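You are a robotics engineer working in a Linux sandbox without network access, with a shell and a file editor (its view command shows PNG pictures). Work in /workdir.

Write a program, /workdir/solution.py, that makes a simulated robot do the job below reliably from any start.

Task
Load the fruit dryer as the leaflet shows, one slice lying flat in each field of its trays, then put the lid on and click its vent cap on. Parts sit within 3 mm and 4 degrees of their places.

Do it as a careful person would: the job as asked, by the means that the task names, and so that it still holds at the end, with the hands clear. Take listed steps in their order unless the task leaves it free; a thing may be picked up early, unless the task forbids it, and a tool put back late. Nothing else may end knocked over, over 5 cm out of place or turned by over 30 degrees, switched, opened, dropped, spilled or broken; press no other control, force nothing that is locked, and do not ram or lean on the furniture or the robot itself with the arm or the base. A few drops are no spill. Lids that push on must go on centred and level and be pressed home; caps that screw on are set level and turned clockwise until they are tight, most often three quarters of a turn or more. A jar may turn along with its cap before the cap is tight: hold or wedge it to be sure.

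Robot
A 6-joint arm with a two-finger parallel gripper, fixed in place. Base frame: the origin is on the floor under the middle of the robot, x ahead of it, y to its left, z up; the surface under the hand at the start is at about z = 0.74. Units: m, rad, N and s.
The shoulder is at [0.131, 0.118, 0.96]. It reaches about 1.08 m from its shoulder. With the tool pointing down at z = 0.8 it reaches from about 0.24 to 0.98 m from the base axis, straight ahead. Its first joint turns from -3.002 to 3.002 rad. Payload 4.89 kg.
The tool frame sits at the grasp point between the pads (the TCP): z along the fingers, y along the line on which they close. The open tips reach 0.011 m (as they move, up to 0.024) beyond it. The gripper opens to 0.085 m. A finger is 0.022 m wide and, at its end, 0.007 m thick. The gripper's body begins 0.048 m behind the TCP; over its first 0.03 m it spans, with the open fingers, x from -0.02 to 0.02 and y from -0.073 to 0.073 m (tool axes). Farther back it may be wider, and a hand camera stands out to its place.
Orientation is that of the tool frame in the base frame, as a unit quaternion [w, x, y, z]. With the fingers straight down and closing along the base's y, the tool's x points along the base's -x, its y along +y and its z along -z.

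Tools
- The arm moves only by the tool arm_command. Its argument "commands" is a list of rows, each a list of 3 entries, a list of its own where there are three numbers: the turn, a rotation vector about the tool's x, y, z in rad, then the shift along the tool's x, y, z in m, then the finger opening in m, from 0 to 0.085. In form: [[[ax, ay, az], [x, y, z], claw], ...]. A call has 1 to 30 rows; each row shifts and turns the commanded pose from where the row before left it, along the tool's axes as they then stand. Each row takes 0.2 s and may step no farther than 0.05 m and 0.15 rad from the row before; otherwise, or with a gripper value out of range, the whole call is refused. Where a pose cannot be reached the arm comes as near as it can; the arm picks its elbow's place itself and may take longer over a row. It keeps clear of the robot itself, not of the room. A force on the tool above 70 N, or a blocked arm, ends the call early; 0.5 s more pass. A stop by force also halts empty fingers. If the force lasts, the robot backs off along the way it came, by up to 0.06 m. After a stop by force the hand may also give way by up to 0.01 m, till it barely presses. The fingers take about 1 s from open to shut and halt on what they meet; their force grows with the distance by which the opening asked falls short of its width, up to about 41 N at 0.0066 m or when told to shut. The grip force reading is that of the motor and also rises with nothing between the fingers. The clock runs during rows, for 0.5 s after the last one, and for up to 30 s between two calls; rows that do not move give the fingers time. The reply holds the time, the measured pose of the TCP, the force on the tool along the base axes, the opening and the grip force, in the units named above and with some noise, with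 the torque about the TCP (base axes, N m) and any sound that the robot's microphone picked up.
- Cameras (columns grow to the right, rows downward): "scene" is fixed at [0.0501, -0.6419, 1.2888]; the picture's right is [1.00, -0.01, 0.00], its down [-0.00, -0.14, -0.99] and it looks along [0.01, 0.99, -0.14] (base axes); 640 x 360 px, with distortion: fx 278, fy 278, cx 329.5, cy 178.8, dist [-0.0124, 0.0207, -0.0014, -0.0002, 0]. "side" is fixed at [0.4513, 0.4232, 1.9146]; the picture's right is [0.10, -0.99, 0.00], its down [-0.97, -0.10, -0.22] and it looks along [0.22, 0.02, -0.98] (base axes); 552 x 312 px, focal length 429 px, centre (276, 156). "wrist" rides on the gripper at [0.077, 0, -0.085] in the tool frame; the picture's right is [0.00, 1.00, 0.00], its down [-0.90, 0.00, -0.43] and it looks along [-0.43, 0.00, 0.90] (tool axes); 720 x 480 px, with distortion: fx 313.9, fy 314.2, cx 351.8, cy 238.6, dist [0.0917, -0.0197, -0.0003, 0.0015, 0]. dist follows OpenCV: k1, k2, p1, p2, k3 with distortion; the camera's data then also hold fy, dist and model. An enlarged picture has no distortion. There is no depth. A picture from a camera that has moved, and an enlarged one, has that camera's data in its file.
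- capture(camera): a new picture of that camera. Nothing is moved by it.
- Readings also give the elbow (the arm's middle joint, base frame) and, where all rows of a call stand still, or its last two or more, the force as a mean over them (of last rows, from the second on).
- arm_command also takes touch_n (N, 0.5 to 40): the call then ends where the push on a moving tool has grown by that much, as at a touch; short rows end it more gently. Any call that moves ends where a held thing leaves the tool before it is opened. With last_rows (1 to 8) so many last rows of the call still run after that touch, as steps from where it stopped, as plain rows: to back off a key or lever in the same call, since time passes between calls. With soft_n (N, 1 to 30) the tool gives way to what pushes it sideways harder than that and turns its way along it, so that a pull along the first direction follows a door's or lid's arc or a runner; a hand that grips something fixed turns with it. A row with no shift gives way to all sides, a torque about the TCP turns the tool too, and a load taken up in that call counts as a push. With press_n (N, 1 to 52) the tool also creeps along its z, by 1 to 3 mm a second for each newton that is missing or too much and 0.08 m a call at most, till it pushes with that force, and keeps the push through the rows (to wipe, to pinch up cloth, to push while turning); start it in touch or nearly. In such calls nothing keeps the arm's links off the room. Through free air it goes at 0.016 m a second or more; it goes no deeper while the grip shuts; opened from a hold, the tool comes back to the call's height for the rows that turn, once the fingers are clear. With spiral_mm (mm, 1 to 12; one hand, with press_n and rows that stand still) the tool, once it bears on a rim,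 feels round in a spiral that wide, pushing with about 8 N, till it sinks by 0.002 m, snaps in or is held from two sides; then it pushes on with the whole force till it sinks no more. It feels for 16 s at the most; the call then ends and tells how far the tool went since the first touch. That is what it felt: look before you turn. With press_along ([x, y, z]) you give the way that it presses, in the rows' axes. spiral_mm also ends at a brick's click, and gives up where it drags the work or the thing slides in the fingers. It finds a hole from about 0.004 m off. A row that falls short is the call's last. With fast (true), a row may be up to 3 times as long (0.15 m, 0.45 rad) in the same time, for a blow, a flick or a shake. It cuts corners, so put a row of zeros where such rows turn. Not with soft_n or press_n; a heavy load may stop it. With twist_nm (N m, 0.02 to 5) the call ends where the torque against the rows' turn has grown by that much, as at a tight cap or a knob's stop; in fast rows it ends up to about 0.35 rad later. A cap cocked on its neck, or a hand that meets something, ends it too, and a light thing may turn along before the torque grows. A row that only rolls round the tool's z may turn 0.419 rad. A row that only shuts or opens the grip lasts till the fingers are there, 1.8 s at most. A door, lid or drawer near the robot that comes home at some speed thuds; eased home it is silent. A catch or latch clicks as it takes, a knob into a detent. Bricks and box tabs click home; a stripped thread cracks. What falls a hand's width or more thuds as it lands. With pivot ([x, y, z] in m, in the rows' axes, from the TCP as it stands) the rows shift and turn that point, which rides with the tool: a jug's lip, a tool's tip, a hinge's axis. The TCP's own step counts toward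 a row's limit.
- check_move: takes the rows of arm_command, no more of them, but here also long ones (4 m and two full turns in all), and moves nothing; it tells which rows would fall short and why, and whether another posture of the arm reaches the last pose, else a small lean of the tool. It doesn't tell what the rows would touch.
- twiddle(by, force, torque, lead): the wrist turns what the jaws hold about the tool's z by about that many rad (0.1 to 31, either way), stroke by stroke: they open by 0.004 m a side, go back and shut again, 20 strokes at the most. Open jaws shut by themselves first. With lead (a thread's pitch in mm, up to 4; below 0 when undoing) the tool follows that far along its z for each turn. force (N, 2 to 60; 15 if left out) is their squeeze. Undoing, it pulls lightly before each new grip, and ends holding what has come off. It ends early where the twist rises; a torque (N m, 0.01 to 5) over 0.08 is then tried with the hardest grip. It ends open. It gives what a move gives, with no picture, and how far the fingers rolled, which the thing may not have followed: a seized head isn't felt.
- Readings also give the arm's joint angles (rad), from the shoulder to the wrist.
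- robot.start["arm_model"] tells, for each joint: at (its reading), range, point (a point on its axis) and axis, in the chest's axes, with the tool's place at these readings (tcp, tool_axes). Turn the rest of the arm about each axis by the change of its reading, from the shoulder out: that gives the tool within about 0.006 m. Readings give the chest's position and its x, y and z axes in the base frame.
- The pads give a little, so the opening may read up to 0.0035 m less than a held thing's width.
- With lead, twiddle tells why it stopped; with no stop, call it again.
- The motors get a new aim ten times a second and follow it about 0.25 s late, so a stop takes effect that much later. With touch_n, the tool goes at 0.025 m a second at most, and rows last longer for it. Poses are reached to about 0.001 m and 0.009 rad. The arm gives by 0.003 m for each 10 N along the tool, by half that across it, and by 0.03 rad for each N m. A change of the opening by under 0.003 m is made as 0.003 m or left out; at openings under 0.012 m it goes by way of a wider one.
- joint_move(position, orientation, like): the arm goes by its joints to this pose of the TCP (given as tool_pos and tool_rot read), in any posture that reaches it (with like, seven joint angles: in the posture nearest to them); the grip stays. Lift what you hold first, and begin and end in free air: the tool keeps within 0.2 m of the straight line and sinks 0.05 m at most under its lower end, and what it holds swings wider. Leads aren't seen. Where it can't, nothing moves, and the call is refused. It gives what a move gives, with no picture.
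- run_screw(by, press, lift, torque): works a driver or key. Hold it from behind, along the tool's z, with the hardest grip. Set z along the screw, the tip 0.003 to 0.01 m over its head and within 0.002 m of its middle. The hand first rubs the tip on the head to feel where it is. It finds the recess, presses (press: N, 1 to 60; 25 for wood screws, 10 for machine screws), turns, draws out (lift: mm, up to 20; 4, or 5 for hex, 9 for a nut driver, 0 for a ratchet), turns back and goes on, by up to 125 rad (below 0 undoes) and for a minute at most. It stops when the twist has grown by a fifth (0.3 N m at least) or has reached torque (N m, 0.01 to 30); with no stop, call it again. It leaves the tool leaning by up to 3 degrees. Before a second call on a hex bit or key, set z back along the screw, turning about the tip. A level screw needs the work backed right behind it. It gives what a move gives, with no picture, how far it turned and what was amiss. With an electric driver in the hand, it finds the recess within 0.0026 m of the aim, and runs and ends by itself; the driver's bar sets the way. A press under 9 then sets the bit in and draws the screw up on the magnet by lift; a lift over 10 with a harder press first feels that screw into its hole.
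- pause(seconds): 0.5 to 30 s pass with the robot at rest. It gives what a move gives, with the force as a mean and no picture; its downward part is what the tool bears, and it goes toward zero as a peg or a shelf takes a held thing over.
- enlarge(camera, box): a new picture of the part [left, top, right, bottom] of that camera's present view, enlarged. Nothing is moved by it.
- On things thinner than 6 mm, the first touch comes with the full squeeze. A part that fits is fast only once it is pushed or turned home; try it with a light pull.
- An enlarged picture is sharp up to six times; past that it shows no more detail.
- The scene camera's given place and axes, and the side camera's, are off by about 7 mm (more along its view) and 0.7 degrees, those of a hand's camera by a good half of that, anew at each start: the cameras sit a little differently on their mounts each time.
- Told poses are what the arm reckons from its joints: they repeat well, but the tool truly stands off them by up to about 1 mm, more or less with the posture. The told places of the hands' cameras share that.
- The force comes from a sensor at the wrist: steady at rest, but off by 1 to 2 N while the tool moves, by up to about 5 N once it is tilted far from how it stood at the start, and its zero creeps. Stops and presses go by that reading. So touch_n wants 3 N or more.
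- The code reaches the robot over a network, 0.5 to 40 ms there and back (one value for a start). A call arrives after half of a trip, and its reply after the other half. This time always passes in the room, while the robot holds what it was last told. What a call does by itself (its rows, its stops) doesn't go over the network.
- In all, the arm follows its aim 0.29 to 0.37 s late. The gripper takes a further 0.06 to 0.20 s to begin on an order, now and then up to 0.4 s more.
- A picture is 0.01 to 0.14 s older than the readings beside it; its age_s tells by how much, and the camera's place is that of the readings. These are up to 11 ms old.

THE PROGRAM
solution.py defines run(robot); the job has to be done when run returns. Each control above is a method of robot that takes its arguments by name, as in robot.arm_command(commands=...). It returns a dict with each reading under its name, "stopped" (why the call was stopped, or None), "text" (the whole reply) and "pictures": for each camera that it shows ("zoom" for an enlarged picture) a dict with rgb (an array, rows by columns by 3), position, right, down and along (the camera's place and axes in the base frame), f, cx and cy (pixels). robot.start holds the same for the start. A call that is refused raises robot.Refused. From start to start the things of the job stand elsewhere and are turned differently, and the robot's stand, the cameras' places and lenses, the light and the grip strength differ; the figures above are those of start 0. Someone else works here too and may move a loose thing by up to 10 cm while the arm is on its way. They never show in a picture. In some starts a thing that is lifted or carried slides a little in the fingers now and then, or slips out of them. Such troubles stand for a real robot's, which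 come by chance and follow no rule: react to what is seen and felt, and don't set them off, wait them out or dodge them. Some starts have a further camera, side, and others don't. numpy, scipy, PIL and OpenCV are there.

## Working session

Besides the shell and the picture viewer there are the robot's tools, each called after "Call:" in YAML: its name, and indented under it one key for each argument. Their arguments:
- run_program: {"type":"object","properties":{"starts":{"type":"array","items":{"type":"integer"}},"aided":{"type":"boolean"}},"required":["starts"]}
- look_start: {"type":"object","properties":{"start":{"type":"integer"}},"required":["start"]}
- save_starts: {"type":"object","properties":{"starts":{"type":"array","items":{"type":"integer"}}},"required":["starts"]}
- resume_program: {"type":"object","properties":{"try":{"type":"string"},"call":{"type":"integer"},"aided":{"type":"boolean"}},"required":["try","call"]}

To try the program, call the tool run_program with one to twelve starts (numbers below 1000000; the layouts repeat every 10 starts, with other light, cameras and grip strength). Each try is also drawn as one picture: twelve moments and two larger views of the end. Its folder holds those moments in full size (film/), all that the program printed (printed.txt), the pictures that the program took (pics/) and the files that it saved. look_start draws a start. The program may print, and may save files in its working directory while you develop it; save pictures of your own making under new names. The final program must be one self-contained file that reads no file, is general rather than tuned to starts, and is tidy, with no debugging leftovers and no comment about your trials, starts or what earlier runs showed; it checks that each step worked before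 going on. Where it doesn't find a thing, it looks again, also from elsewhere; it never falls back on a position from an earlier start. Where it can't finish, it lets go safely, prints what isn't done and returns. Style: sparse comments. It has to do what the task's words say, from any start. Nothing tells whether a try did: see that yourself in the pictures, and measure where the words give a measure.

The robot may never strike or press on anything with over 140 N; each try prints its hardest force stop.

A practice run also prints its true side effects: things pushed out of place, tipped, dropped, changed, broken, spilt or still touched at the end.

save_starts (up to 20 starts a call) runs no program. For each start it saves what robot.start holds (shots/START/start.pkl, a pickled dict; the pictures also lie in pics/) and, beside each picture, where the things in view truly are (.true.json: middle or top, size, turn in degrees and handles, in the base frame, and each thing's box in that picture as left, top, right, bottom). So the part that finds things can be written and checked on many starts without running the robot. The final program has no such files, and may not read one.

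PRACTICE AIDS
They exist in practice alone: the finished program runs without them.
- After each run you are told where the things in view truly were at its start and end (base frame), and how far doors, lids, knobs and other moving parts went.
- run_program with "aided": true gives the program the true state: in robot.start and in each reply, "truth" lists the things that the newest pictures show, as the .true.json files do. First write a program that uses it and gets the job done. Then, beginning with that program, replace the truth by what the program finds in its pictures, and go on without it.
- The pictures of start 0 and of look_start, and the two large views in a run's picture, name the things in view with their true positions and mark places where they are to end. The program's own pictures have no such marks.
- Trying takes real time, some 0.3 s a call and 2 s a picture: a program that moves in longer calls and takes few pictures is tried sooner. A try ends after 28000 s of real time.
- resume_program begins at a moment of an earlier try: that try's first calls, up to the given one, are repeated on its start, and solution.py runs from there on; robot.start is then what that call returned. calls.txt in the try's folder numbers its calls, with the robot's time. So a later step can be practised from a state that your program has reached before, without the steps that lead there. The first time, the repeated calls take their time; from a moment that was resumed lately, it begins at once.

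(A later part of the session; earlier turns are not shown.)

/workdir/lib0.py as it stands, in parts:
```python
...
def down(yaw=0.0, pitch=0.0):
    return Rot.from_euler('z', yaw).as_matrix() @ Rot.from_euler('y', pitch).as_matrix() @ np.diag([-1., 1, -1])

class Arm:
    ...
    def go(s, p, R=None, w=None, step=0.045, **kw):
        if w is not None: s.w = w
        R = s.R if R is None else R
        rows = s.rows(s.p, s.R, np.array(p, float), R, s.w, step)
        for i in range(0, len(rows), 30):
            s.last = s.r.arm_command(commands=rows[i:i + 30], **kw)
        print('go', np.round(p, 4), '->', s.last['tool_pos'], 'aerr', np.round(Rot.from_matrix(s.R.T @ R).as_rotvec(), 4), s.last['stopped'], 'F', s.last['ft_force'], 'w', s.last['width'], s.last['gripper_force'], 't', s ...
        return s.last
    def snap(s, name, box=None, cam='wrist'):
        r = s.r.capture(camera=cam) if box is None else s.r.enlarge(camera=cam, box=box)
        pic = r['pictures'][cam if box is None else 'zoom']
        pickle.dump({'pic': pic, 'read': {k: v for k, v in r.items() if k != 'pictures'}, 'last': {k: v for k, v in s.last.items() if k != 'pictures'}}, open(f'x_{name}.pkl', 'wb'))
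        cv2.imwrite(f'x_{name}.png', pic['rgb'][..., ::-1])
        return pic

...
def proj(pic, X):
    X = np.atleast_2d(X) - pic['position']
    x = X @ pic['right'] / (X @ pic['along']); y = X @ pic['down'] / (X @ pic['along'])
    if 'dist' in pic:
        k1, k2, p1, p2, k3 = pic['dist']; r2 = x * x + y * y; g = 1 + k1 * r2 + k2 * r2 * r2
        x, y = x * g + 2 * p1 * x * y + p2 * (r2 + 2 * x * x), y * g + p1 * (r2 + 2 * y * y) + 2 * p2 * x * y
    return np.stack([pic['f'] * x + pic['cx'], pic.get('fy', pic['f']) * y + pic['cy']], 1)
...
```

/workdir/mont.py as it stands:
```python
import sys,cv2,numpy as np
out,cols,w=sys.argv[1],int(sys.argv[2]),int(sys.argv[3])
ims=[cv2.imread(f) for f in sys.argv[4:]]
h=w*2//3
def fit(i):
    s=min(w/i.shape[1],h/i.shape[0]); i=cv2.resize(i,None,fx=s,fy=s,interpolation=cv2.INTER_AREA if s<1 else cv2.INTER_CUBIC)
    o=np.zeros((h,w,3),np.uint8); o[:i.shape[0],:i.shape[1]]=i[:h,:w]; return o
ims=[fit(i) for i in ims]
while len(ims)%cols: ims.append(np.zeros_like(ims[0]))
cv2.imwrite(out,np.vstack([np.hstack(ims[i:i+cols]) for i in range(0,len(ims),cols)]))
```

Call:
run_program:
  starts: [0]

```text
start 0: the program ran to its end; ended at 88 s after 59 calls; force stops 0; side effects: none; picture: runs/005_start0/film.png
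truly, at the start (base frame, m): fruit dryer base middle [0.765, 0.45, 0.771], turned -95.0 degrees; drying tray middle [0.564, 0.706, 0.756], turned -89.0 degrees; pineapple ring middle [0.793, 0.259, 0.757], turned -91.0 degrees; pineapple ring middle [0.708, 0.176, 0.757], turned -24.0 degrees; pineapple ring middle [0.54, 0.094, 0.757], turned 43.0 degrees; pineapple ring middle [0.792, 0.091, 0.757], turned 110.0 degrees; pineapple ring middle [0.625, 0.261, 0.757], turned 177.0 degrees; pineapple ring middle [0.54, 0.178, 0.757], turned -116.0 degrees; drying tray middle [0.763, 0.716, 0.756], turned -89.0 degrees; orange slice middle [0.708, 0.092, 0.757], turned -91.0 degrees; orange slice middle [0.541, 0.262, 0.757], turned -24.0 degrees; orange slice middle [0.792, 0.175, 0.757], turned 43.0 degrees; kiwi slice middle [0.709, 0.26, 0.757], turned 110.0 degrees; kiwi slice middle [0.624, 0.093, 0.757], turned 177.0 degrees; kiwi slice middle [0.624, 0.177, 0.757], turned -116.0 degrees; dryer lid middle [0.568, 0.44, 0.758], turned -90.0 degrees
truly, at the end (base frame, m): fruit dryer base middle [0.765, 0.45, 0.771], turned -95.0 degrees; drying tray middle [0.564, 0.706, 0.756], turned -89.0 degrees; pineapple ring middle [0.793, 0.259, 0.757], turned -91.0 degrees; pineapple ring middle [0.708, 0.176, 0.757], turned -24.0 degrees; pineapple ring middle [0.54, 0.094, 0.757], turned 43.0 degrees; pineapple ring middle [0.792, 0.091, 0.757], turned 110.0 degrees; pineapple ring middle [0.625, 0.261, 0.757], turned 177.0 degrees; pineapple ring middle [0.54, 0.178, 0.757], turned -116.0 degrees; drying tray middle [0.763, 0.716, 0.756], turned -89.0 degrees; orange slice middle [0.708, 0.092, 0.757], turned -91.0 degrees; orange slice middle [0.541, 0.262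, 0.757], turned -24.0 degrees; orange slice middle [0.792, 0.175, 0.757], turned 43.0 degrees; kiwi slice middle [0.709, 0.26, 0.757], turned 110.0 degrees; kiwi slice middle [0.624, 0.093, 0.757], turned 177.0 degrees; kiwi slice middle [0.624, 0.177, 0.757], turned -116.0 degrees; dryer lid middle [0.568, 0.44, 0.758], turned -90.0 degrees
9 0.83  ] -> [0.7612, 0.365, 0.8301] aerr [-0.0042  0.0016 -0.0047] None F [-0.1, -0.7, 0.3] w 0.0 33.4 t 48.5 []
go [0.7616 0.3649 0.8   ] -> [0.7613, 0.3649, 0.8212] aerr [-0.0042  0.0016 -0.0047] stopped in row 8: the force on the tool changed by as much as was asked; the commanded pose now lies on the row's line, as far along as the tool got F [-0.1, 0.0, 0.7] w 0.0 32.3 t 52.2 []

EXT 0.0 0.0 0.0232 [-0.1, 0.0, -0.3]
go [0.7616 0.3649 0.86  ] -> [0.7615, 0.3648, 0.8599] aerr [0.0001 0.0028 0.0038] None F [0.3, 0.0, -0.5] w 0.0498 0.0 t 54.8 []
small [0.7615, 0.3648, 0.8598] [0.001, -0.677, 0.736, 0.001]
small [0.7615, 0.3648, 0.8598] [0.001, -0.677, 0.736, 0.001]
small [0.7614, 0.3643, 0.8599] [0.001, -0.674, 0.738, 0.001]
small [0.7614, 0.3644, 0.8598] [0.001, -0.674, 0.739, 0.001]
small [0.7615, 0.3635, 0.8597] [0.001, -0.674, 0.739, 0.001]
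go [0.7616 0.3649 0.86  ] -> [0.7617, 0.3656, 0.86] aerr [-0.0016 -0.0042 -0.0033] None F [0.3, -0.3, -0.4] w 0.0498 0.1 t 60.4 []
go [0.7616 0.3649 0.86  ] -> [0.7618, 0.3645, 0.86] aerr [ 0.0042 -0.0016  0.001 ] None F [0.0, -0.3, -0.5] w 0.0498 0.0 t 61.3 []
go [0.7616 0.3649 0.86  ] -> [0.7618, 0.3646, 0.8602] aerr [ 0.0042 -0.0016  0.001 ] None F [-0.3, -0.1, -0.3] w 0.0498 0.1 t 62.2 []
go [0.7616 0.3649 0.86  ] -> [0.7613, 0.3649, 0.8598] aerr [-0.0058 -0.0026  0.001 ] None F [-0.1, -0.3, -0.5] w 0.0498 0.1 t 63.1 []
go [0.6616 0.2649 0.9   ] -> [0.6615, 0.2651, 0.8999] aerr [0.0079 0.0012 0.003 ] None F [-0.1, -0.4, -0.2] w 0.0498 0.0 t 65.6 []
[0.6615, 0.2653, 0.9] [0.0, -0.152, 0.988, 0.003]
go [0.7616 0.3649 0.86  ] -> [0.7617, 0.3642, 0.8594] aerr [-0.0002 -0.0056 -0.0103] None F [0.0, -0.4, -0.4] w 0.0498 0.1 t 69.7 []
[0.7617, 0.3641, 0.8594] [-0.002, -0.672, 0.741, -0.002]
go [0.6616 0.2649 0.9   ] -> [0.6626, 0.2638, 0.9] aerr [0.004  0.0006 0.0053] None F [0.4, 0.1, 0.1] w 0.0498 0.0 t 73.8 []
[0.6625, 0.264, 0.8999] [0.0, -0.152, 0.988, 0.002]
go [0.7616 0.3649 0.86  ] -> [0.7615, 0.3643, 0.8602] aerr [ 0.0028 -0.0001 -0.0018] None F [0.0, 0.0, -0.2] w 0.0498 0.0 t 77.9 []
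[0.7615, 0.3642, 0.8602] [-0.001, -0.674, 0.738, 0.001]
go [0.6616 0.2649 0.9   ] -> [0.6621, 0.265, 0.8998] aerr [-0.0003  0.002   0.001 ] None F [0.0, -0.4, -0.5] w 0.0498 0.1 t 82.1 []
[0.6621, 0.2651, 0.8996] [0.002, -0.15, 0.989, -0.001]
go [0.7616 0.3649 0.86  ] -> [0.7613, 0.3652, 0.8603] aerr [ 0.0042 -0.0016  0.0066] None F [0.0, -0.2, -0.9] w 0.0498 0.0 t 86.1 []
[0.7613, 0.3651, 0.8604] [-0.001, -0.677, 0.736, 0.0]
```

```bash
cd /workdir; grep -E "EXT|time_s" runs/005_start0/printed.txt; r=runs/005_start0; python3 mont.py v/a.png 3 600 $r/x_w85.png $r/x_w58.png $r/x_w46.png $r/x_w25.png $r/x_w6.png $r/x_w0.png
```

```text
time_s: 12.8 | tool_pos: [0.7618, 0.3646, 0.808] | tool_rot: [-0.001, -0.675, 0.738, 0.0] | ft_force: [0.6, -0.2, 0.8] | moment: [0.05, 0.02, 0.02] | width: 0.0851 | gripper_force: 1.3 | joint angles: [0.309, 0.89, 0.0, 1.15, 2.037, 1.571, -1.173] | elbow: [0.3728, 0.1071, 1.2268] | joints allow a turn about the tool's z of: [4.
EXT 0.085 0.0851 0.01 [0.3, -0.5, 0.4]
EXT 0.066 0.0665 0.0166 [0.1, -0.3, -0.1]
EXT 0.058 0.0585 0.0187 [0.1, 0.1, 0.7]
EXT 0.046 0.0464 0.0208 [-0.2, 0.2, -0.2]
EXT 0.025 0.0251 0.023 [0.4, -0.2, 0.3]
EXT 0.006 0.0068 0.0233 [0.2, 0.0, 0.3]
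EXT 0.0 0.0 0.0232 [-0.1, 0.0, -0.3]
```

View /workdir/v/a.png

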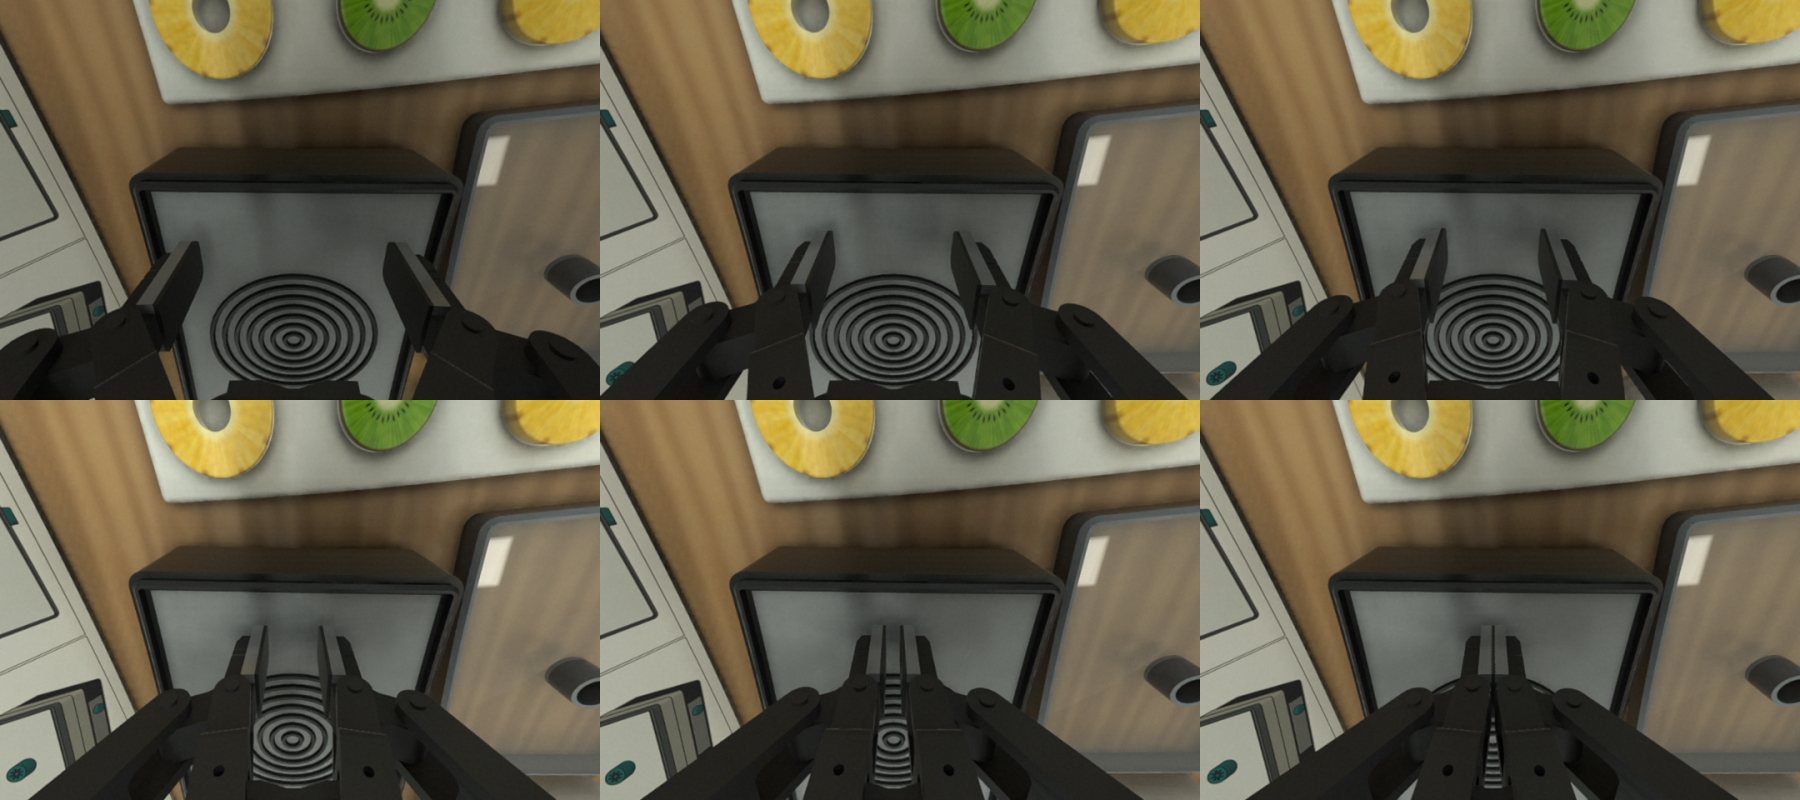

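```bash
cd /workdir; cat lib0.py > solution.py; cat >> solution.py <<'E'

def ext(w): return np.interp(w, [0, .007, .025, .0464, .0585, .0665, .085], [.0234, .0235, .0232, .021, .0189, .0168, .0102])
def run(robot):
    a = Arm(robot)
    def say(tag):
        r = robot.pause(seconds=1); a.last = r
        print('##', tag, r['tool_pos'], r['tool_rot'], r['ft_force'], r['moment'], r['width'], r['gripper_force'], [l for l in r['text'].split('\n') if 'sound' in l or 'heard' in l])
    sc = robot.start['pictures']['scene']
    for k, yw in enumerate((1.2, -0.35)):
        a.go([0.28, -0.25, 1.2], down(yw), 0.058); say('side')
        u, v = proj(sc, a.p)[0]
        a.snap(f'finger{k}', [int(u - 60), int(v - 45), int(u + 60), int(v + 25)], 'scene')
    a.go([0.55, 0.3, 1.0], down())
    T = np.array([0.5638, 0.706]); B = np.array([0.769, 0.4496]); yb = np.radians(-95)
    R = down(np.radians(90.7))
    a.go([*T, 0.85], R, 0.03); say('above tray')
    a.go([*T, 0.74 + 0.008 + 0.003 + ext(0.006)], R, step=0.02)
    a.go(a.p, R, 0.0); say('gripped')
    a.go([*T, 0.86], R, step=0.02); say('lifted'); a.snap('trayheld')
    R = down(np.radians(85))
    zt = 0.74 + 0.058 + 0.011 + ext(0.006)
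    a.go([*B, 0.87], R); say('over'); a.snap('trayover')
    a.go([*B, zt + 0.008], R); say('near')
    a.go([*B, zt - 0.003], R, step=0.001, touch_n=4); print(a.last['text']); say(f'down {zt}')
    a.go(a.p, R, 0.02); say('open')
    a.go([*B, 0.93], R); a.snap('trayon')
    ea = np.array([np.cos(yb), np.sin(yb)]); eb = np.array([-ea[1], ea[0]])
    for k, (S, (fa, fb), wq) in enumerate([((0.793, 0.259), (0.0745, -0.039), 0.055), ((0.708, 0.176), (0, -0.039), 0.0), ((0.625, 0.261), (0.0745, 0.039), 0.052)]):
        R = down(np.radians(40))
        zg = 0.752 + 0.0012 + ext(0.057)
        a.go([*S, 0.87], R, 0.07); a.go([*S, zg], R, step=0.025)
        a.go(a.p, R, wq); say('slice gripped')
        a.go([*S, 0.87], R); say('slice lifted'); a.snap(f'sliceheld{k}')
        F = B + fa * ea + fb * eb; zp = 0.798 + 0.008 + 0.0012 + ext(0.057)
        a.go([*F, 0.87], R); a.snap(f'sliceover{k}')
        a.go([*F, zp - 0.002], R, step=0.002, touch_n=3); say(f'slice down {zp}'); a.snap(f'slicedown{k}')
        a.go(a.p, R, 0.061); say('slice open')
        a.go([*F, 0.9], R, step=0.02); a.snap(f'sliceafter{k}')
E
```

```text
(no output)
```

Call:
run_program:
  starts: [0]

```text
start 0: the program ran to its end; ended at 112 s after 74 calls; force stops 0; side effects: none; picture: runs/006_start0/film.png
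truly, at the start (base frame, m): fruit dryer base middle [0.765, 0.45, 0.771], turned -95.0 degrees; drying tray middle [0.564, 0.706, 0.756], turned -89.0 degrees; pineapple ring middle [0.793, 0.259, 0.757], turned -91.0 degrees; pineapple ring middle [0.708, 0.176, 0.757], turned -24.0 degrees; pineapple ring middle [0.54, 0.094, 0.757], turned 43.0 degrees; pineapple ring middle [0.792, 0.091, 0.757], turned 110.0 degrees; pineapple ring middle [0.625, 0.261, 0.757], turned 177.0 degrees; pineapple ring middle [0.54, 0.178, 0.757], turned -116.0 degrees; drying tray middle [0.763, 0.716, 0.756], turned -89.0 degrees; orange slice middle [0.708, 0.092, 0.757], turned -91.0 degrees; orange slice middle [0.541, 0.262, 0.757], turned -24.0 degrees; orange slice middle [0.792, 0.175, 0.757], turned 43.0 degrees; kiwi slice middle [0.709, 0.26, 0.757], turned 110.0 degrees; kiwi slice middle [0.624, 0.093, 0.757], turned 177.0 degrees; kiwi slice middle [0.624, 0.177, 0.757], turned -116.0 degrees; dryer lid middle [0.568, 0.44, 0.758], turned -90.0 degrees
truly, at the end (base frame, m): fruit dryer base middle [0.766, 0.449, 0.771], turned -95.0 degrees; drying tray middle [0.771, 0.449, 0.814], turned -95.0 degrees; pineapple ring middle [0.727, 0.377, 0.812], turned -91.0 degrees; pineapple ring middle [0.732, 0.451, 0.812], turned -30.0 degrees; pineapple ring middle [0.54, 0.094, 0.757], turned 43.0 degrees; pineapple ring middle [0.792, 0.091, 0.757], turned 110.0 degrees; pineapple ring middle [0.804, 0.372, 0.812], turned 178.0 degrees; pineapple ring middle [0.54, 0.178, 0.757], turned -116.0 degrees; drying tray middle [0.763, 0.716, 0.756], turned -89.0 degrees; orange slice middle [0.708, 0.092, 0.757], turned -91.0 degrees; orange slice middle [0.541,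 0.262, 0.757], turned -24.0 degrees; orange slice middle [0.792, 0.175, 0.757], turned 43.0 degrees; kiwi slice middle [0.709, 0.26, 0.757], turned 110.0 degrees; kiwi slice middle [0.624, 0.093, 0.757], turned 177.0 degrees; kiwi slice middle [0.624, 0.177, 0.757], turned -116.0 degrees; dryer lid middle [0.568, 0.44, 0.758], turned -90.0 degrees
.7301 0.453  0.8244] -> [0.7304, 0.4517, 0.8278] aerr [ 0.0007 -0.0019 -0.0002] stopped in row 23: the force on the tool changed by as much as was asked; the commanded pose now lies on the row's line, as far along as the tool got F [-0.4, -0.3, 0.2] w 0.0543 34.7 t 82.5 []
## slice down 0.8263603305785124 [0.7304, 0.4517, 0.8279] [-0.001, -0.342, 0.94, 0.0] [-0.2, -0.4, -0.3] [0.08, -0.02, 0.03] 0.0543 34.1 []
go [0.7304 0.4517 0.8279] -> [0.7304, 0.4517, 0.8278] aerr [ 0.0007 -0.0019 -0.0002] None F [-0.5, -0.3, -0.2] w 0.0612 0.0 t 85.7 []
## slice open [0.7304, 0.4517, 0.8278] [-0.001, -0.342, 0.94, 0.0] [-0.4, -0.5, -0.2] [0.07, -0.04, 0.03] 0.0612 0.1 []
go [0.7301 0.453  0.9   ] -> [0.73, 0.4535, 0.9001] aerr [-0.0026  0.0012 -0.0002] None F [-0.1, -0.2, -0.5] w 0.0612 0.1 t 88.7 []
go [0.625 0.261 0.87 ] -> [0.6253, 0.2612, 0.8695] aerr [ 0.0005  0.0044 -0.0002] None F [0.5, 0.0, -0.4] w 0.0703 0.1 t 90.6 []
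go [0.625  0.261  0.7724] -> [0.6246, 0.2601, 0.7724] aerr [ 0.0026 -0.0012 -0.0002] None F [0.0, -0.2, -0.1] w 0.0703 0.0 t 92.1 []
go [0.6246 0.2601 0.7724] -> [0.6246, 0.26, 0.7726] aerr [ 0.0007 -0.0019 -0.0002] None F [-0.2, -0.5, 0.3] w 0.0547 13.2 t 93.8 []
## slice gripped [0.6246, 0.2601, 0.7726] [-0.001, -0.342, 0.94, 0.0] [-0.4, -0.4, 0.2] [0.05, -0.05, 0.01] 0.0547 13.4 []
go [0.625 0.261 0.87 ] -> [0.6249, 0.2617, 0.87] aerr [ 0.0007 -0.0019 -0.0002] None F [-0.4, -0.2, -0.5] w 0.0547 13.2 t 96.6 []
## slice lifted [0.625, 0.2617, 0.87] [-0.001, -0.342, 0.94, 0.0] [-0.4, -0.5, -0.9] [0.06, -0.07, 0.0] 0.0547 13.1 []
go [0.8014 0.372  0.87  ] -> [0.8009, 0.372, 0.871] aerr [-0.0051  0.0024 -0.0002] None F [0.1, 0.2, -0.5] w 0.0547 13.2 t 99.9 []
go [0.8014 0.372  0.8244] -> [0.8011, 0.372, 0.8276] aerr [-0.0005 -0.0044 -0.0002] stopped in row 24: the force on the tool changed by as much as was asked; the commanded pose now lies on the row's line, as far along as the tool got F [0.1, 0.1, 0.4] w 0.0547 13.6 t 105.6 []
## slice down 0.8263603305785124 [0.8011, 0.372, 0.8276] [-0.002, -0.342, 0.94, -0.001] [0.0, -0.1, -0.1] [0.03, -0.02, 0.01] 0.0547 12.9 []
go [0.8011 0.372  0.8276] -> [0.8006, 0.372, 0.8275] aerr [-0.0051  0.0024 -0.0002] None F [0.1, -0.1, 0.1] w 0.0612 0.0 t 108.8 []
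## slice open [0.8006, 0.372, 0.8274] [0.001, -0.342, 0.94, -0.001] [0.2, -0.2, 0.2] [0.03, 0.02, 0.01] 0.0612 0.1 []
go [0.8014 0.372  0.9   ] -> [0.8025, 0.3724, 0.8996] aerr [ 0.0007 -0.0019 -0.0021] None F [-0.5, -0.1, -0.4] w 0.0612 0.1 t 111.8 []
```

```bash
cd /workdir; r=runs/006_start0; grep -E "##|stopped|sound" $r/printed.txt | cut -c1-170 | head -32;  python3 mont.py v/a.png 3 600 $r/x_finger0.png $r/x_finger1.png $r/x_trayheld.png $r/x_trayover.png $r/x_trayon.png $r/x_sliceover0.png $r/x_slicedown0.png $r/x_slicedown2.png $r/x_sliceafter2.png
```

```text
## side [0.2797, -0.2495, 1.2001] [0.0, -0.565, 0.825, -0.001] [0.0, -0.4, 0.0] [0.07, -0.01, 0.0] 0.0585 0.1 []
## side [0.2798, -0.2504, 1.2002] [-0.002, 0.174, 0.985, -0.001] [0.4, 0.0, -0.2] [0.01, 0.05, -0.01] 0.0585 0.1 []
## above tray [0.5634, 0.7061, 0.852] [-0.001, 0.712, -0.702, -0.001] [-0.2, -0.6, -0.5] [0.08, -0.04, 0.01] 0.0304 0.0 []
## gripped [0.5635, 0.7059, 0.7746] [-0.001, 0.712, -0.702, -0.002] [0.3, -0.6, -0.1] [0.12, 0.09, 0.02] 0.0049 38.9 []
## lifted [0.5641, 0.7064, 0.8601] [0.003, 0.709, -0.705, 0.002] [-0.2, -0.1, -1.9] [0.01, -0.03, -0.01] 0.0049 38.9 []
## over [0.769, 0.4512, 0.8698] [0.001, -0.676, 0.737, -0.002] [-0.4, -0.4, -1.3] [0.04, -0.06, 0.02] 0.0049 39.1 []
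## near [0.7689, 0.4489, 0.8403] [0.001, -0.676, 0.737, 0.004] [-0.1, 0.5, -1.3] [-0.08, -0.02, 0.02] 0.0049 39.0 []
go [0.769  0.4496 0.8295] -> [0.7693, 0.4497, 0.8326] aerr [-0.0014  0.0015 -0.0033] stopped in row 11: the force on the tool changed by as much as was asked; the command
stopped in row 11: the force on the tool changed by as much as was asked; the commanded pose now lies on the row's line, as far along as the tool got
## down 0.8324857142857144 [0.7692, 0.4498, 0.8328] [0.001, -0.674, 0.738, 0.0] [-0.5, 0.3, -0.1] [0.21, 0.0, -0.08] 0.0049 39.1 []
## open [0.7692, 0.45, 0.8321] [-0.001, -0.676, 0.737, -0.002] [0.1, -0.3, 0.0] [0.04, 0.01, 0.01] 0.0201 0.0 []
go [0.7931 0.2597 0.7726] -> [0.793, 0.2598, 0.7728] aerr [ 0.0007 -0.0019  0.0023] stopped in row 1: the held thing left the tool; the commanded pose is now the measured
## slice gripped [0.793, 0.2598, 0.7728] [-0.001, -0.343, 0.939, 0.0] [-0.2, -0.6, -0.4] [0.08, -0.04, 0.02] 0.0559 4.4 []
## slice lifted [0.7929, 0.2589, 0.8696] [-0.001, -0.343, 0.939, 0.0] [-0.3, -0.2, -0.5] [0.03, -0.05, 0.0] 0.0559 4.4 []
go [0.7237 0.3788 0.8244] -> [0.7244, 0.3789, 0.8277] aerr [-0.0058  0.0043 -0.0066] stopped in row 23: the force on the tool changed by as much as was asked; the command
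## slice down 0.8263603305785124 [0.7244, 0.3789, 0.8278] [0.004, -0.339, 0.941, -0.002] [0.0, -0.7, -0.2] [0.09, 0.0, 0.01] 0.0562 4.6 []
## slice open [0.7236, 0.3792, 0.8275] [0.001, -0.343, 0.939, 0.004] [-1.2, -0.4, -0.2] [0.08, -0.04, 0.0] 0.0608 0.1 []
## slice gripped [0.7079, 0.1756, 0.7729] [-0.001, -0.342, 0.94, 0.0] [0.1, -0.1, 0.3] [0.0, 0.0, 0.01] 0.0551 36.7 []
## slice lifted [0.7072, 0.1766, 0.8697] [0.003, -0.342, 0.94, -0.001] [0.0, -1.0, -0.6] [0.13, -0.01, -0.01] 0.0551 37.4 []
go [0.7301 0.453  0.8244] -> [0.7304, 0.4517, 0.8278] aerr [ 0.0007 -0.0019 -0.0002] stopped in row 23: the force on the tool changed by as much as was asked; the command
## slice down 0.8263603305785124 [0.7304, 0.4517, 0.8279] [-0.001, -0.342, 0.94, 0.0] [-0.2, -0.4, -0.3] [0.08, -0.02, 0.03] 0.0543 34.1 []
## slice open [0.7304, 0.4517, 0.8278] [-0.001, -0.342, 0.94, 0.0] [-0.4, -0.5, -0.2] [0.07, -0.04, 0.03] 0.0612 0.1 []
## slice gripped [0.6246, 0.2601, 0.7726] [-0.001, -0.342, 0.94, 0.0] [-0.4, -0.4, 0.2] [0.05, -0.05, 0.01] 0.0547 13.4 []
## slice lifted [0.625, 0.2617, 0.87] [-0.001, -0.342, 0.94, 0.0] [-0.4, -0.5, -0.9] [0.06, -0.07, 0.0] 0.0547 13.1 []
go [0.8014 0.372  0.8244] -> [0.8011, 0.372, 0.8276] aerr [-0.0005 -0.0044 -0.0002] stopped in row 24: the force on the tool changed by as much as was asked; the commande
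## slice down 0.8263603305785124 [0.8011, 0.372, 0.8276] [-0.002, -0.342, 0.94, -0.001] [0.0, -0.1, -0.1] [0.03, -0.02, 0.01] 0.0547 12.9 []
## slice open [0.8006, 0.372, 0.8274] [0.001, -0.342, 0.94, -0.001] [0.2, -0.2, 0.2] [0.03, 0.02, 0.01] 0.0612 0.1 []
```

View /workdir/v/a.png

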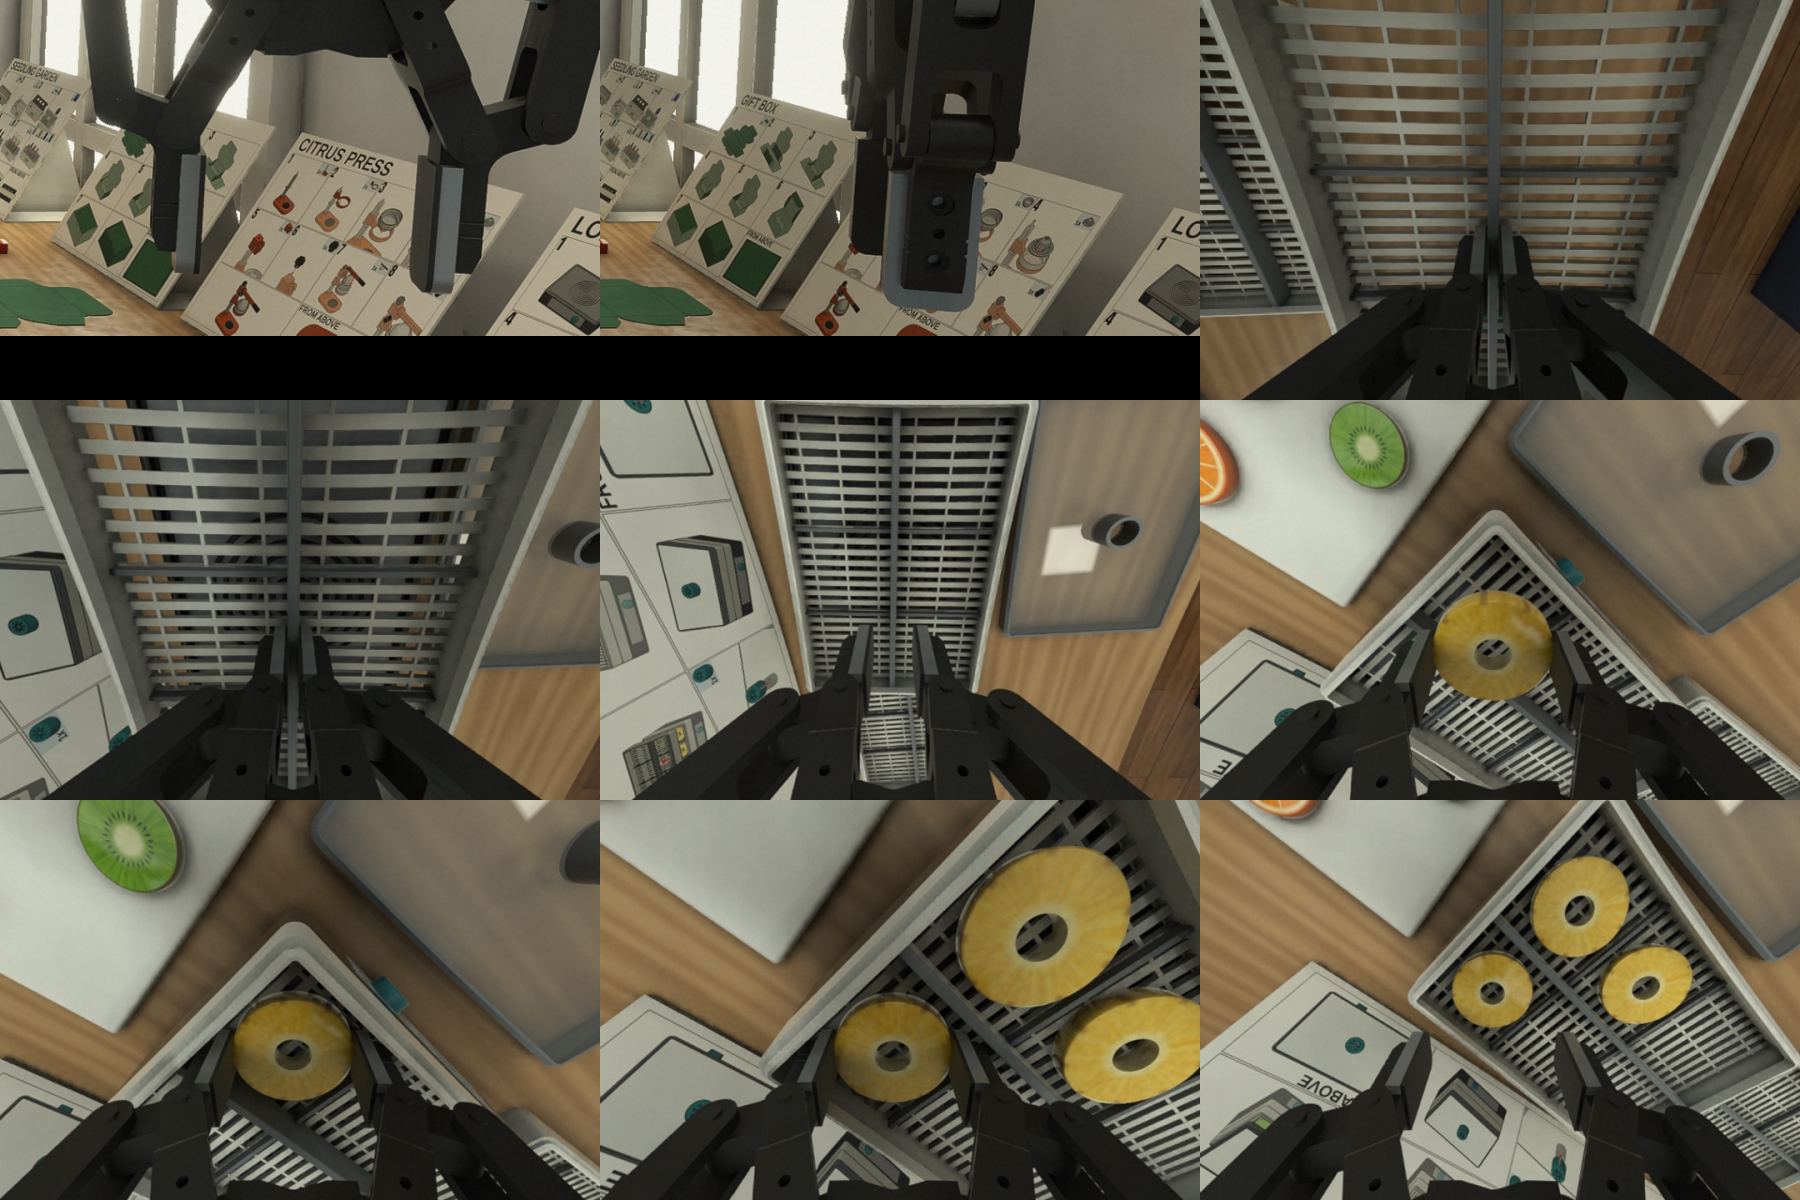

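```bash
cd /workdir; cat lib0.py > solution.py; cat >> solution.py <<'E'

def ext(w): return np.interp(w, [0, .007, .025, .0464, .0585, .0665, .085], [.0234, .0235, .0232, .021, .0189, .0168, .0102])
def lean(yaw, az, ang): return Rot.from_rotvec(ang * np.array([np.sin(az), -np.cos(az), 0])).as_matrix() @ down(yaw)
def run(robot):
    a = Arm(robot)
    def say(tag):
        extra = [l for l in a.last['text'].split('\n') if ':' not in l or l.split(':')[0] not in ('time_s','tool_pos','tool_rot','ft_force','moment','width','gripper_force','joint angles','elbow','chest position','chest axes') and 'joints allow' not in l]
        r = robot.pause(seconds=1); k = [k for k in a.last if k not in r]; a.last = r
        print('##', tag, r['tool_pos'], r['ft_force'], r['moment'], r['width'], r['gripper_force'], extra, k)
    B = np.array([0.771, 0.449]); yb = np.radians(-95)
    ea = np.array([np.cos(yb), np.sin(yb)]); eb = np.array([-ea[1], ea[0]])
    R = down(np.radians(40))
    # clearance in the empty front-left field
    F = B - 0.0745 * ea - 0.039 * eb
    a.go([*F, 0.88], R, 0.05); a.snap('c0'); a.go([*F, 0.807 + 0.002 + ext(0.05)], R, step=0.004, touch_n=3); say('in')
    for w in (0.056, 0.06, 0.063, 0.066, 0.069):
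        a.go(a.p, R, w); say(f'open {w}')
    a.go(a.p, R, 0.05); a.go([*F, 0.88], R, step=0.02); a.snap('c1')
    # slide the middle ring by its top
    S = np.array([0.732, 0.451])
    a.go([*S, 0.87], R, 0.03); a.snap('s0'); a.go([*S, 0.835], R, step=0.002, touch_n=3); say('on top')
    a.go(a.p - [0, 0, 0.0006], R); say('pressed')
    a.go(a.p + [0.0, 0.004, 0], R, step=0.001); say('slid')
    a.go([*S, 0.87], R); a.snap('s1')
    # drag the far tray
    T = np.array([0.7635, 0.7155]); R = down(np.radians(-89))
    G = T + [-0.0785 + 0.0015, -0.085]
    a.go([0.68, 0.6, 0.92], down(np.radians(-20))); a.go([*G, 0.87], R, 0.025); a.snap('d0')
    a.go([*G, 0.74 + 0.014 + ext(0.007)], R, step=0.004, touch_n=4); a.go(a.p, R, 0); say('wall'); a.snap('d1')
    a.go(a.p + [-0.2, -0.01, 0], R, step=0.015); say('dragged')
    a.go(a.p, R, 0.025); a.go(a.p + [0, 0, 0.08], R)
    a.go([0.56, 0.66, 0.9], down(0)); R = down(np.radians(91)); T = T + [-0.2, -0.01]
    a.go([T[0], T[1] - 0.03, 0.89], R, 0.085); a.snap('d2')
    a.go([*T, 0.85], R, 0.03)
    a.go([*T, 0.74 + 0.012 + ext(0.006)], R, step=0.02); a.go(a.p, R, 0.0); say('gripped')
    a.go([*T, 0.885], R, step=0.02); R = down(np.radians(85)); zt = 0.826 + 0.012 + ext(0.006)
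    a.go([*B, 0.885], R); a.go([*B, zt - 0.003], R, step=0.001, touch_n=4); say(f'down {zt}')
    a.go(a.p, R, 0.02); a.go([*B, 0.95], R); a.snap('t2')
    # lid
    L = np.array([0.5683, 0.4398]); R = down(0)
    a.go([*L, 0.95], R, 0.085); a.go([*L, 0.88], R); a.snap('l0'); a.go([*L, 0.82], R, 0.045)
    a.go([*L, 0.756 + 0.002 + ext(0.025)], R, step=0.004, touch_n=4); a.go(a.p, R, 0); say('lid gripped')
    a.go([*L, 0.915], R, step=0.02); say('lid up'); a.snap('l1')
    R = down(np.radians(-5)); zt = 0.854 + 0.018 + ext(0.025)
    a.go([*B, 0.915], R, step=0.02); a.snap('l2'); a.go([*B, zt - 0.003], R, step=0.001, touch_n=4); say(f'lid down {zt}')
    a.go(a.p, R, 0.045); a.go([*B, 0.99], R, 0.085); a.snap('l3')
    # cap
    C = np.array([0.5586, 0.8637]); az = np.radians(60); th = np.radians(35)
    a.go([0.5, 0.68, 0.95], down(-0.5)); a.go([0.5, 0.7, 0.92], down(-1.9))
    R = lean(np.radians(-116), np.radians(64), th)
    tip = np.array([*C, 0.74 + 0.0075]); P = tip - R[:, 2] * ext(0.036) + 0.003 * np.array([np.cos(az), np.sin(az), 0])
    a.go(P + [-0.02, -0.03, 0.08], R, 0.07); say('cap hover'); print(a.last['joint angles']); a.snap('k0')
    a.go(P + [0, 0, 0.03], R, 0.055); a.go(P, R, step=0.003, touch_n=4); say('cap around'); a.snap('k1'); a.go(a.p, R, 0); say('cap gripped')
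    off = a.p - np.array([*C, 0.74])
    a.go(a.p + [0, 0, 0.04], R); a.go([0.55, 0.7, 0.95], R); a.snap('k2')
    a.go(np.array([*B, 0.92]) + off, R); a.snap('k3')
    a.go(np.array([*B, 0.868]) + off, R, step=0.001, touch_n=4); say(f'cap touch {off}'); a.snap('k4')
    a.go(a.p, R, 0.055); a.go(a.p + [0, 0, 0.06], R); a.snap('k5')
    a.go([*B, 0.97], down(-0.5), 0.0); a.snap('k6')
    a.go([*B, 0.9], step=0.002, touch_n=4); say('cap top')
    for n in (8, 8, 8):
        a.go(a.p - [0, 0, 0.008], step=0.0005, touch_n=n); say('cap push')
    a.go([*B, 0.99]); a.snap('k7')
E
```

```text
(no output)
```

Call:
resume_program:
  try: "runs/006_start0"
  call: 74

```text
start 0: the program ran to its end; ended at 287 s after 105 calls; force stops 0; side effects: none; picture: runs/007_start0/film.png
truly, at the start (base frame, m): fruit dryer base middle [0.765, 0.45, 0.771], turned -95.0 degrees; drying tray middle [0.564, 0.706, 0.756], turned -89.0 degrees; pineapple ring middle [0.793, 0.259, 0.757], turned -91.0 degrees; pineapple ring middle [0.708, 0.176, 0.757], turned -24.0 degrees; pineapple ring middle [0.54, 0.094, 0.757], turned 43.0 degrees; pineapple ring middle [0.792, 0.091, 0.757], turned 110.0 degrees; pineapple ring middle [0.625, 0.261, 0.757], turned 177.0 degrees; pineapple ring middle [0.54, 0.178, 0.757], turned -116.0 degrees; drying tray middle [0.763, 0.716, 0.756], turned -89.0 degrees; orange slice middle [0.708, 0.092, 0.757], turned -91.0 degrees; orange slice middle [0.541, 0.262, 0.757], turned -24.0 degrees; orange slice middle [0.792, 0.175, 0.757], turned 43.0 degrees; kiwi slice middle [0.709, 0.26, 0.757], turned 110.0 degrees; kiwi slice middle [0.624, 0.093, 0.757], turned 177.0 degrees; kiwi slice middle [0.624, 0.177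, 0.757], turned -116.0 degrees; dryer lid middle [0.568, 0.44, 0.758], turned -90.0 degrees
truly, at the end (base frame, m): fruit dryer base middle [0.766, 0.449, 0.771], turned -95.0 degrees; drying tray middle [0.771, 0.449, 0.814], turned -95.0 degrees; pineapple ring middle [0.726, 0.377, 0.812], turned -91.0 degrees; pineapple ring middle [0.731, 0.454, 0.812], turned -30.0 degrees; pineapple ring middle [0.54, 0.094, 0.757], turned 43.0 degrees; pineapple ring middle [0.792, 0.091, 0.757], turned 110.0 degrees; pineapple ring middle [0.803, 0.372, 0.812], turned 178.0 degrees; pineapple ring middle [0.54, 0.178, 0.757], turned -116.0 degrees; drying tray middle [0.77, 0.449, 0.842], turned -95.0 degrees; orange slice middle [0.708, 0.092, 0.757], turned -91.0 degrees; orange slice middle [0.541, 0.262, 0.757], turned -24.0 degrees; orange slice middle [0.792, 0.175, 0.757], turned 43.0 degrees; kiwi slice middle [0.709, 0.26, 0.757], turned 110.0 degrees; kiwi slice middle [0.624, 0.093, 0.757], turned 177.0 degrees; kiwi slice middle [0.624, 0.177, 0.757], turned -116.0 degrees; dryer lid middle [0.77, 0.449, 0.872], turned -95.0 degrees

go [0.771 0.449 0.97 ] -> [0.7708, 0.4489, 0.9701] aerr [ 0.      0.     -0.0055] None F [0.2, -0.3, -0.4] w 0.0 32.4 t 264.4 []
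go [0.771 0.449 0.9  ] -> [0.771, 0.4491, 0.9333] aerr [0. 0. 0.] stopped in row 4: the force on the tool changed by as much as was asked; the commanded pose now lies on the row's line, as far along as the tool got F [0.2, 0.1, 1.0] w 0.0 31.1 t 270.7 []
## cap top [0.771, 0.449, 0.9334] [0.1, -0.1, 1.0] [0.03, 0.0, 0.04] 0.0 31.2 ["stopped in row 4: the force on the tool changed by as much as was asked; the commanded pose now lies on the row's line, as far along as the tool got"] ["joints allow a turn about the tool's z of", 'stopped in row 4']
go [0.771  0.449  0.9254] -> [0.7706, 0.4495, 0.9332] aerr [0. 0. 0.] stopped in row 12: the force on the tool changed by as much as was asked; the commanded pose now lies on the row's line, as far along as the tool got F [0.5, -0.1, 1.6] w 0.0 30.8 t 275.1 []
## cap push [0.7706, 0.4494, 0.9334] [0.0, -0.3, 2.0] [0.06, 0.03, 0.03] 0.0 31.0 ["stopped in row 12: the force on the tool changed by as much as was asked; the commanded pose now lies on the row's line, as far along as the tool got"] ["joints allow a turn about the tool's z of", 'stopped in row 12']
go [0.7706 0.4494 0.9254] -> [0.7705, 0.4494, 0.9332] aerr [0. 0. 0.] stopped in row 13: the force on the tool changed by as much as was asked; the commanded pose now lies on the row's line, as far along as the tool got F [0.1, 0.5, 2.2] w 0.0 31.0 t 279.7 []
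## cap push [0.7705, 0.4494, 0.9333] [0.5, 0.0, 1.7] [0.01, 0.08, 0.03] 0.0 31.2 ["stopped in row 13: the force on the tool changed by as much as was asked; the commanded pose now lies on the row's line, as far along as the tool got"] ["joints allow a turn about the tool's z of", 'stopped in row 13']
go [0.7705 0.4494 0.9253] -> [0.7705, 0.4496, 0.9332] aerr [0. 0. 0.] stopped in row 12: the force on the tool changed by as much as was asked; the commanded pose now lies on the row's line, as far along as the tool got F [0.4, -0.2, 2.1] w 0.0 30.8 t 284.2 []
## cap push [0.7707, 0.4487, 0.9334] [0.3, 0.5, 2.7] [0.01, 0.06, 0.03] 0.0 31.2 ["stopped in row 12: the force on the tool changed by as much as was asked; the commanded pose now lies on the row's line, as far along as the tool got"] ["joints allow a turn about the tool's z of", 'stopped in row 12']
go [0.771 0.449 0.99 ] -> [0.7713, 0.4498, 0.9886] aerr [-0.0014  0.0024  0.    ] None F [-0.2, 0.0, -0.3] w 0.0 32.0 t 286.8 []
```

```bash
cd /workdir; r=runs/007_start0; grep -E "##|^\[" $r/printed.txt | sed -e 's/the force on the tool changed by as much as was asked; the commanded pose now lies on the row.s line, as far along as the tool got/T/; s/"joints allow a turn about the tool.s z of"//' | cut -c1-200 | head -24;  python3 mont.py v/a.png 4 480 $r/x_d1.png $r/x_l0.png $r/x_l2.png $r/x_l3.png $r/x_k0.png $r/x_k2.png $r/x_k4.png $r/x_k5.png
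```

```text
## in [0.7394, 0.5263, 0.8302] [0.0, -0.3, 0.0] [0.03, -0.01, 0.02] 0.0505 0.2 [] []
## open 0.056 [0.7394, 0.5264, 0.8302] [-0.1, -0.3, -0.6] [0.03, -0.03, 0.02] 0.0562 0.1 [] []
## open 0.06 [0.7389, 0.5268, 0.83] [-3.5, -0.5, 0.2] [-0.03, -0.01, -0.01] 0.06 0.1 [] []
## open 0.063 [0.7389, 0.5266, 0.8297] [-3.1, -0.6, -0.5] [-0.02, 0.04, 0.01] 0.0623 0.1 [] []
## open 0.066 [0.739, 0.526, 0.8292] [-2.8, -1.7, -1.2] [0.09, 0.07, -0.02] 0.0665 0.1 [] []
## open 0.069 [0.7393, 0.5255, 0.8288] [-3.5, -4.2, -2.3] [-0.01, -0.07, 0.0] 0.0688 0.1 [] []
## on top [0.7327, 0.4516, 0.8396] [0.0, -0.4, 0.4] [0.06, 0.0, 0.02] 0.03 0.1 ["stopped in row 18: T"] [, 'stopped in row 18']
## pressed [0.7328, 0.4516, 0.8395] [0.3, -0.2, 2.7] [0.12, -0.04, 0.01] 0.03 0.3 [] []
## slid [0.7319, 0.4547, 0.8393] [0.4, -0.9, 3.1] [0.02, 0.0, 0.0] 0.03 0.0 [] []
## wall [0.6866, 0.6312, 0.7768] [0.2, -0.3, 0.1] [0.05, 0.13, 0.03] 0.0068 40.6 [] []
## dragged [0.4866, 0.6207, 0.777] [0.1, -0.5, -0.3] [0.07, 0.14, 0.03] 0.0068 41.0 [] []
## gripped [0.5636, 0.7054, 0.775] [-0.2, -0.7, -0.4] [0.13, 0.0, 0.02] 0.0049 39.0 [] []
## down 0.8614857142857143 [0.7706, 0.4487, 0.862] [1.2, 2.8, -2.2] [0.09, 0.05, 0.2] 0.0053 38.4 ["stopped in row 28: T"] [, 'stopped in row 28']
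## lid gripped [0.5686, 0.4401, 0.7821] [-0.5, -0.5, 4.8] [-0.22, 0.08, -0.07] 0.0281 40.8 [] []
## lid up [0.5687, 0.4402, 0.9141] [-0.1, -0.2, -1.7] [0.02, -0.03, 0.0] 0.0281 40.8 [] []
## lid down 0.8952 [0.771, 0.4494, 0.896] [0.1, -0.5, -0.8] [0.15, -0.03, 0.04] 0.0281 41.0 ["stopped in row 23: T"] [, 'stopped in row 23']
## cap hover [0.5347, 0.8254, 0.846] [-0.5, -0.2, -0.3] [0.08, -0.11, -0.05] 0.0703 0.1 [] []
[0.871, 1.061, 0.0, 0.983, 2.641, 1.429, 2.941]
## cap around [0.5549, 0.8548, 0.7662] [-0.4, -0.2, -0.4] [0.07, -0.08, -0.02] 0.0551 0.0 [] []
## cap gripped [0.555, 0.8546, 0.7661] [-0.7, 0.0, 0.2] [0.05, -0.11, -0.05] 0.0376 40.2 [] []
## cap touch [-0.0036 -0.0091  0.0261] [0.7676, 0.4386, 0.9184] [-0.9, 0.9, 0.5] [0.04, -0.14, -0.07] 0.0376 40.6 ["stopped in row 5: T"] [, 'stopped in row 5']
## cap top [0.771, 0.449, 0.9334] [0.1, -0.1, 1.0] [0.03, 0.0, 0.04] 0.0 31.2 ["stopped in row 4: T"] [, 'stopped in row 4']
## cap push [0.7706, 0.4494, 0.9334] [0.0, -0.3, 2.0] [0.06, 0.03, 0.03] 0.0 31.0 ["stopped in row 12: T"] [, 'stopped in row 12']
## cap push [0.7705, 0.4494, 0.9333] [0.5, 0.0, 1.7] [0.01, 0.08, 0.03] 0.0 31.2 ["stopped in row 13: T"] [, 'stopped in row 13']
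```

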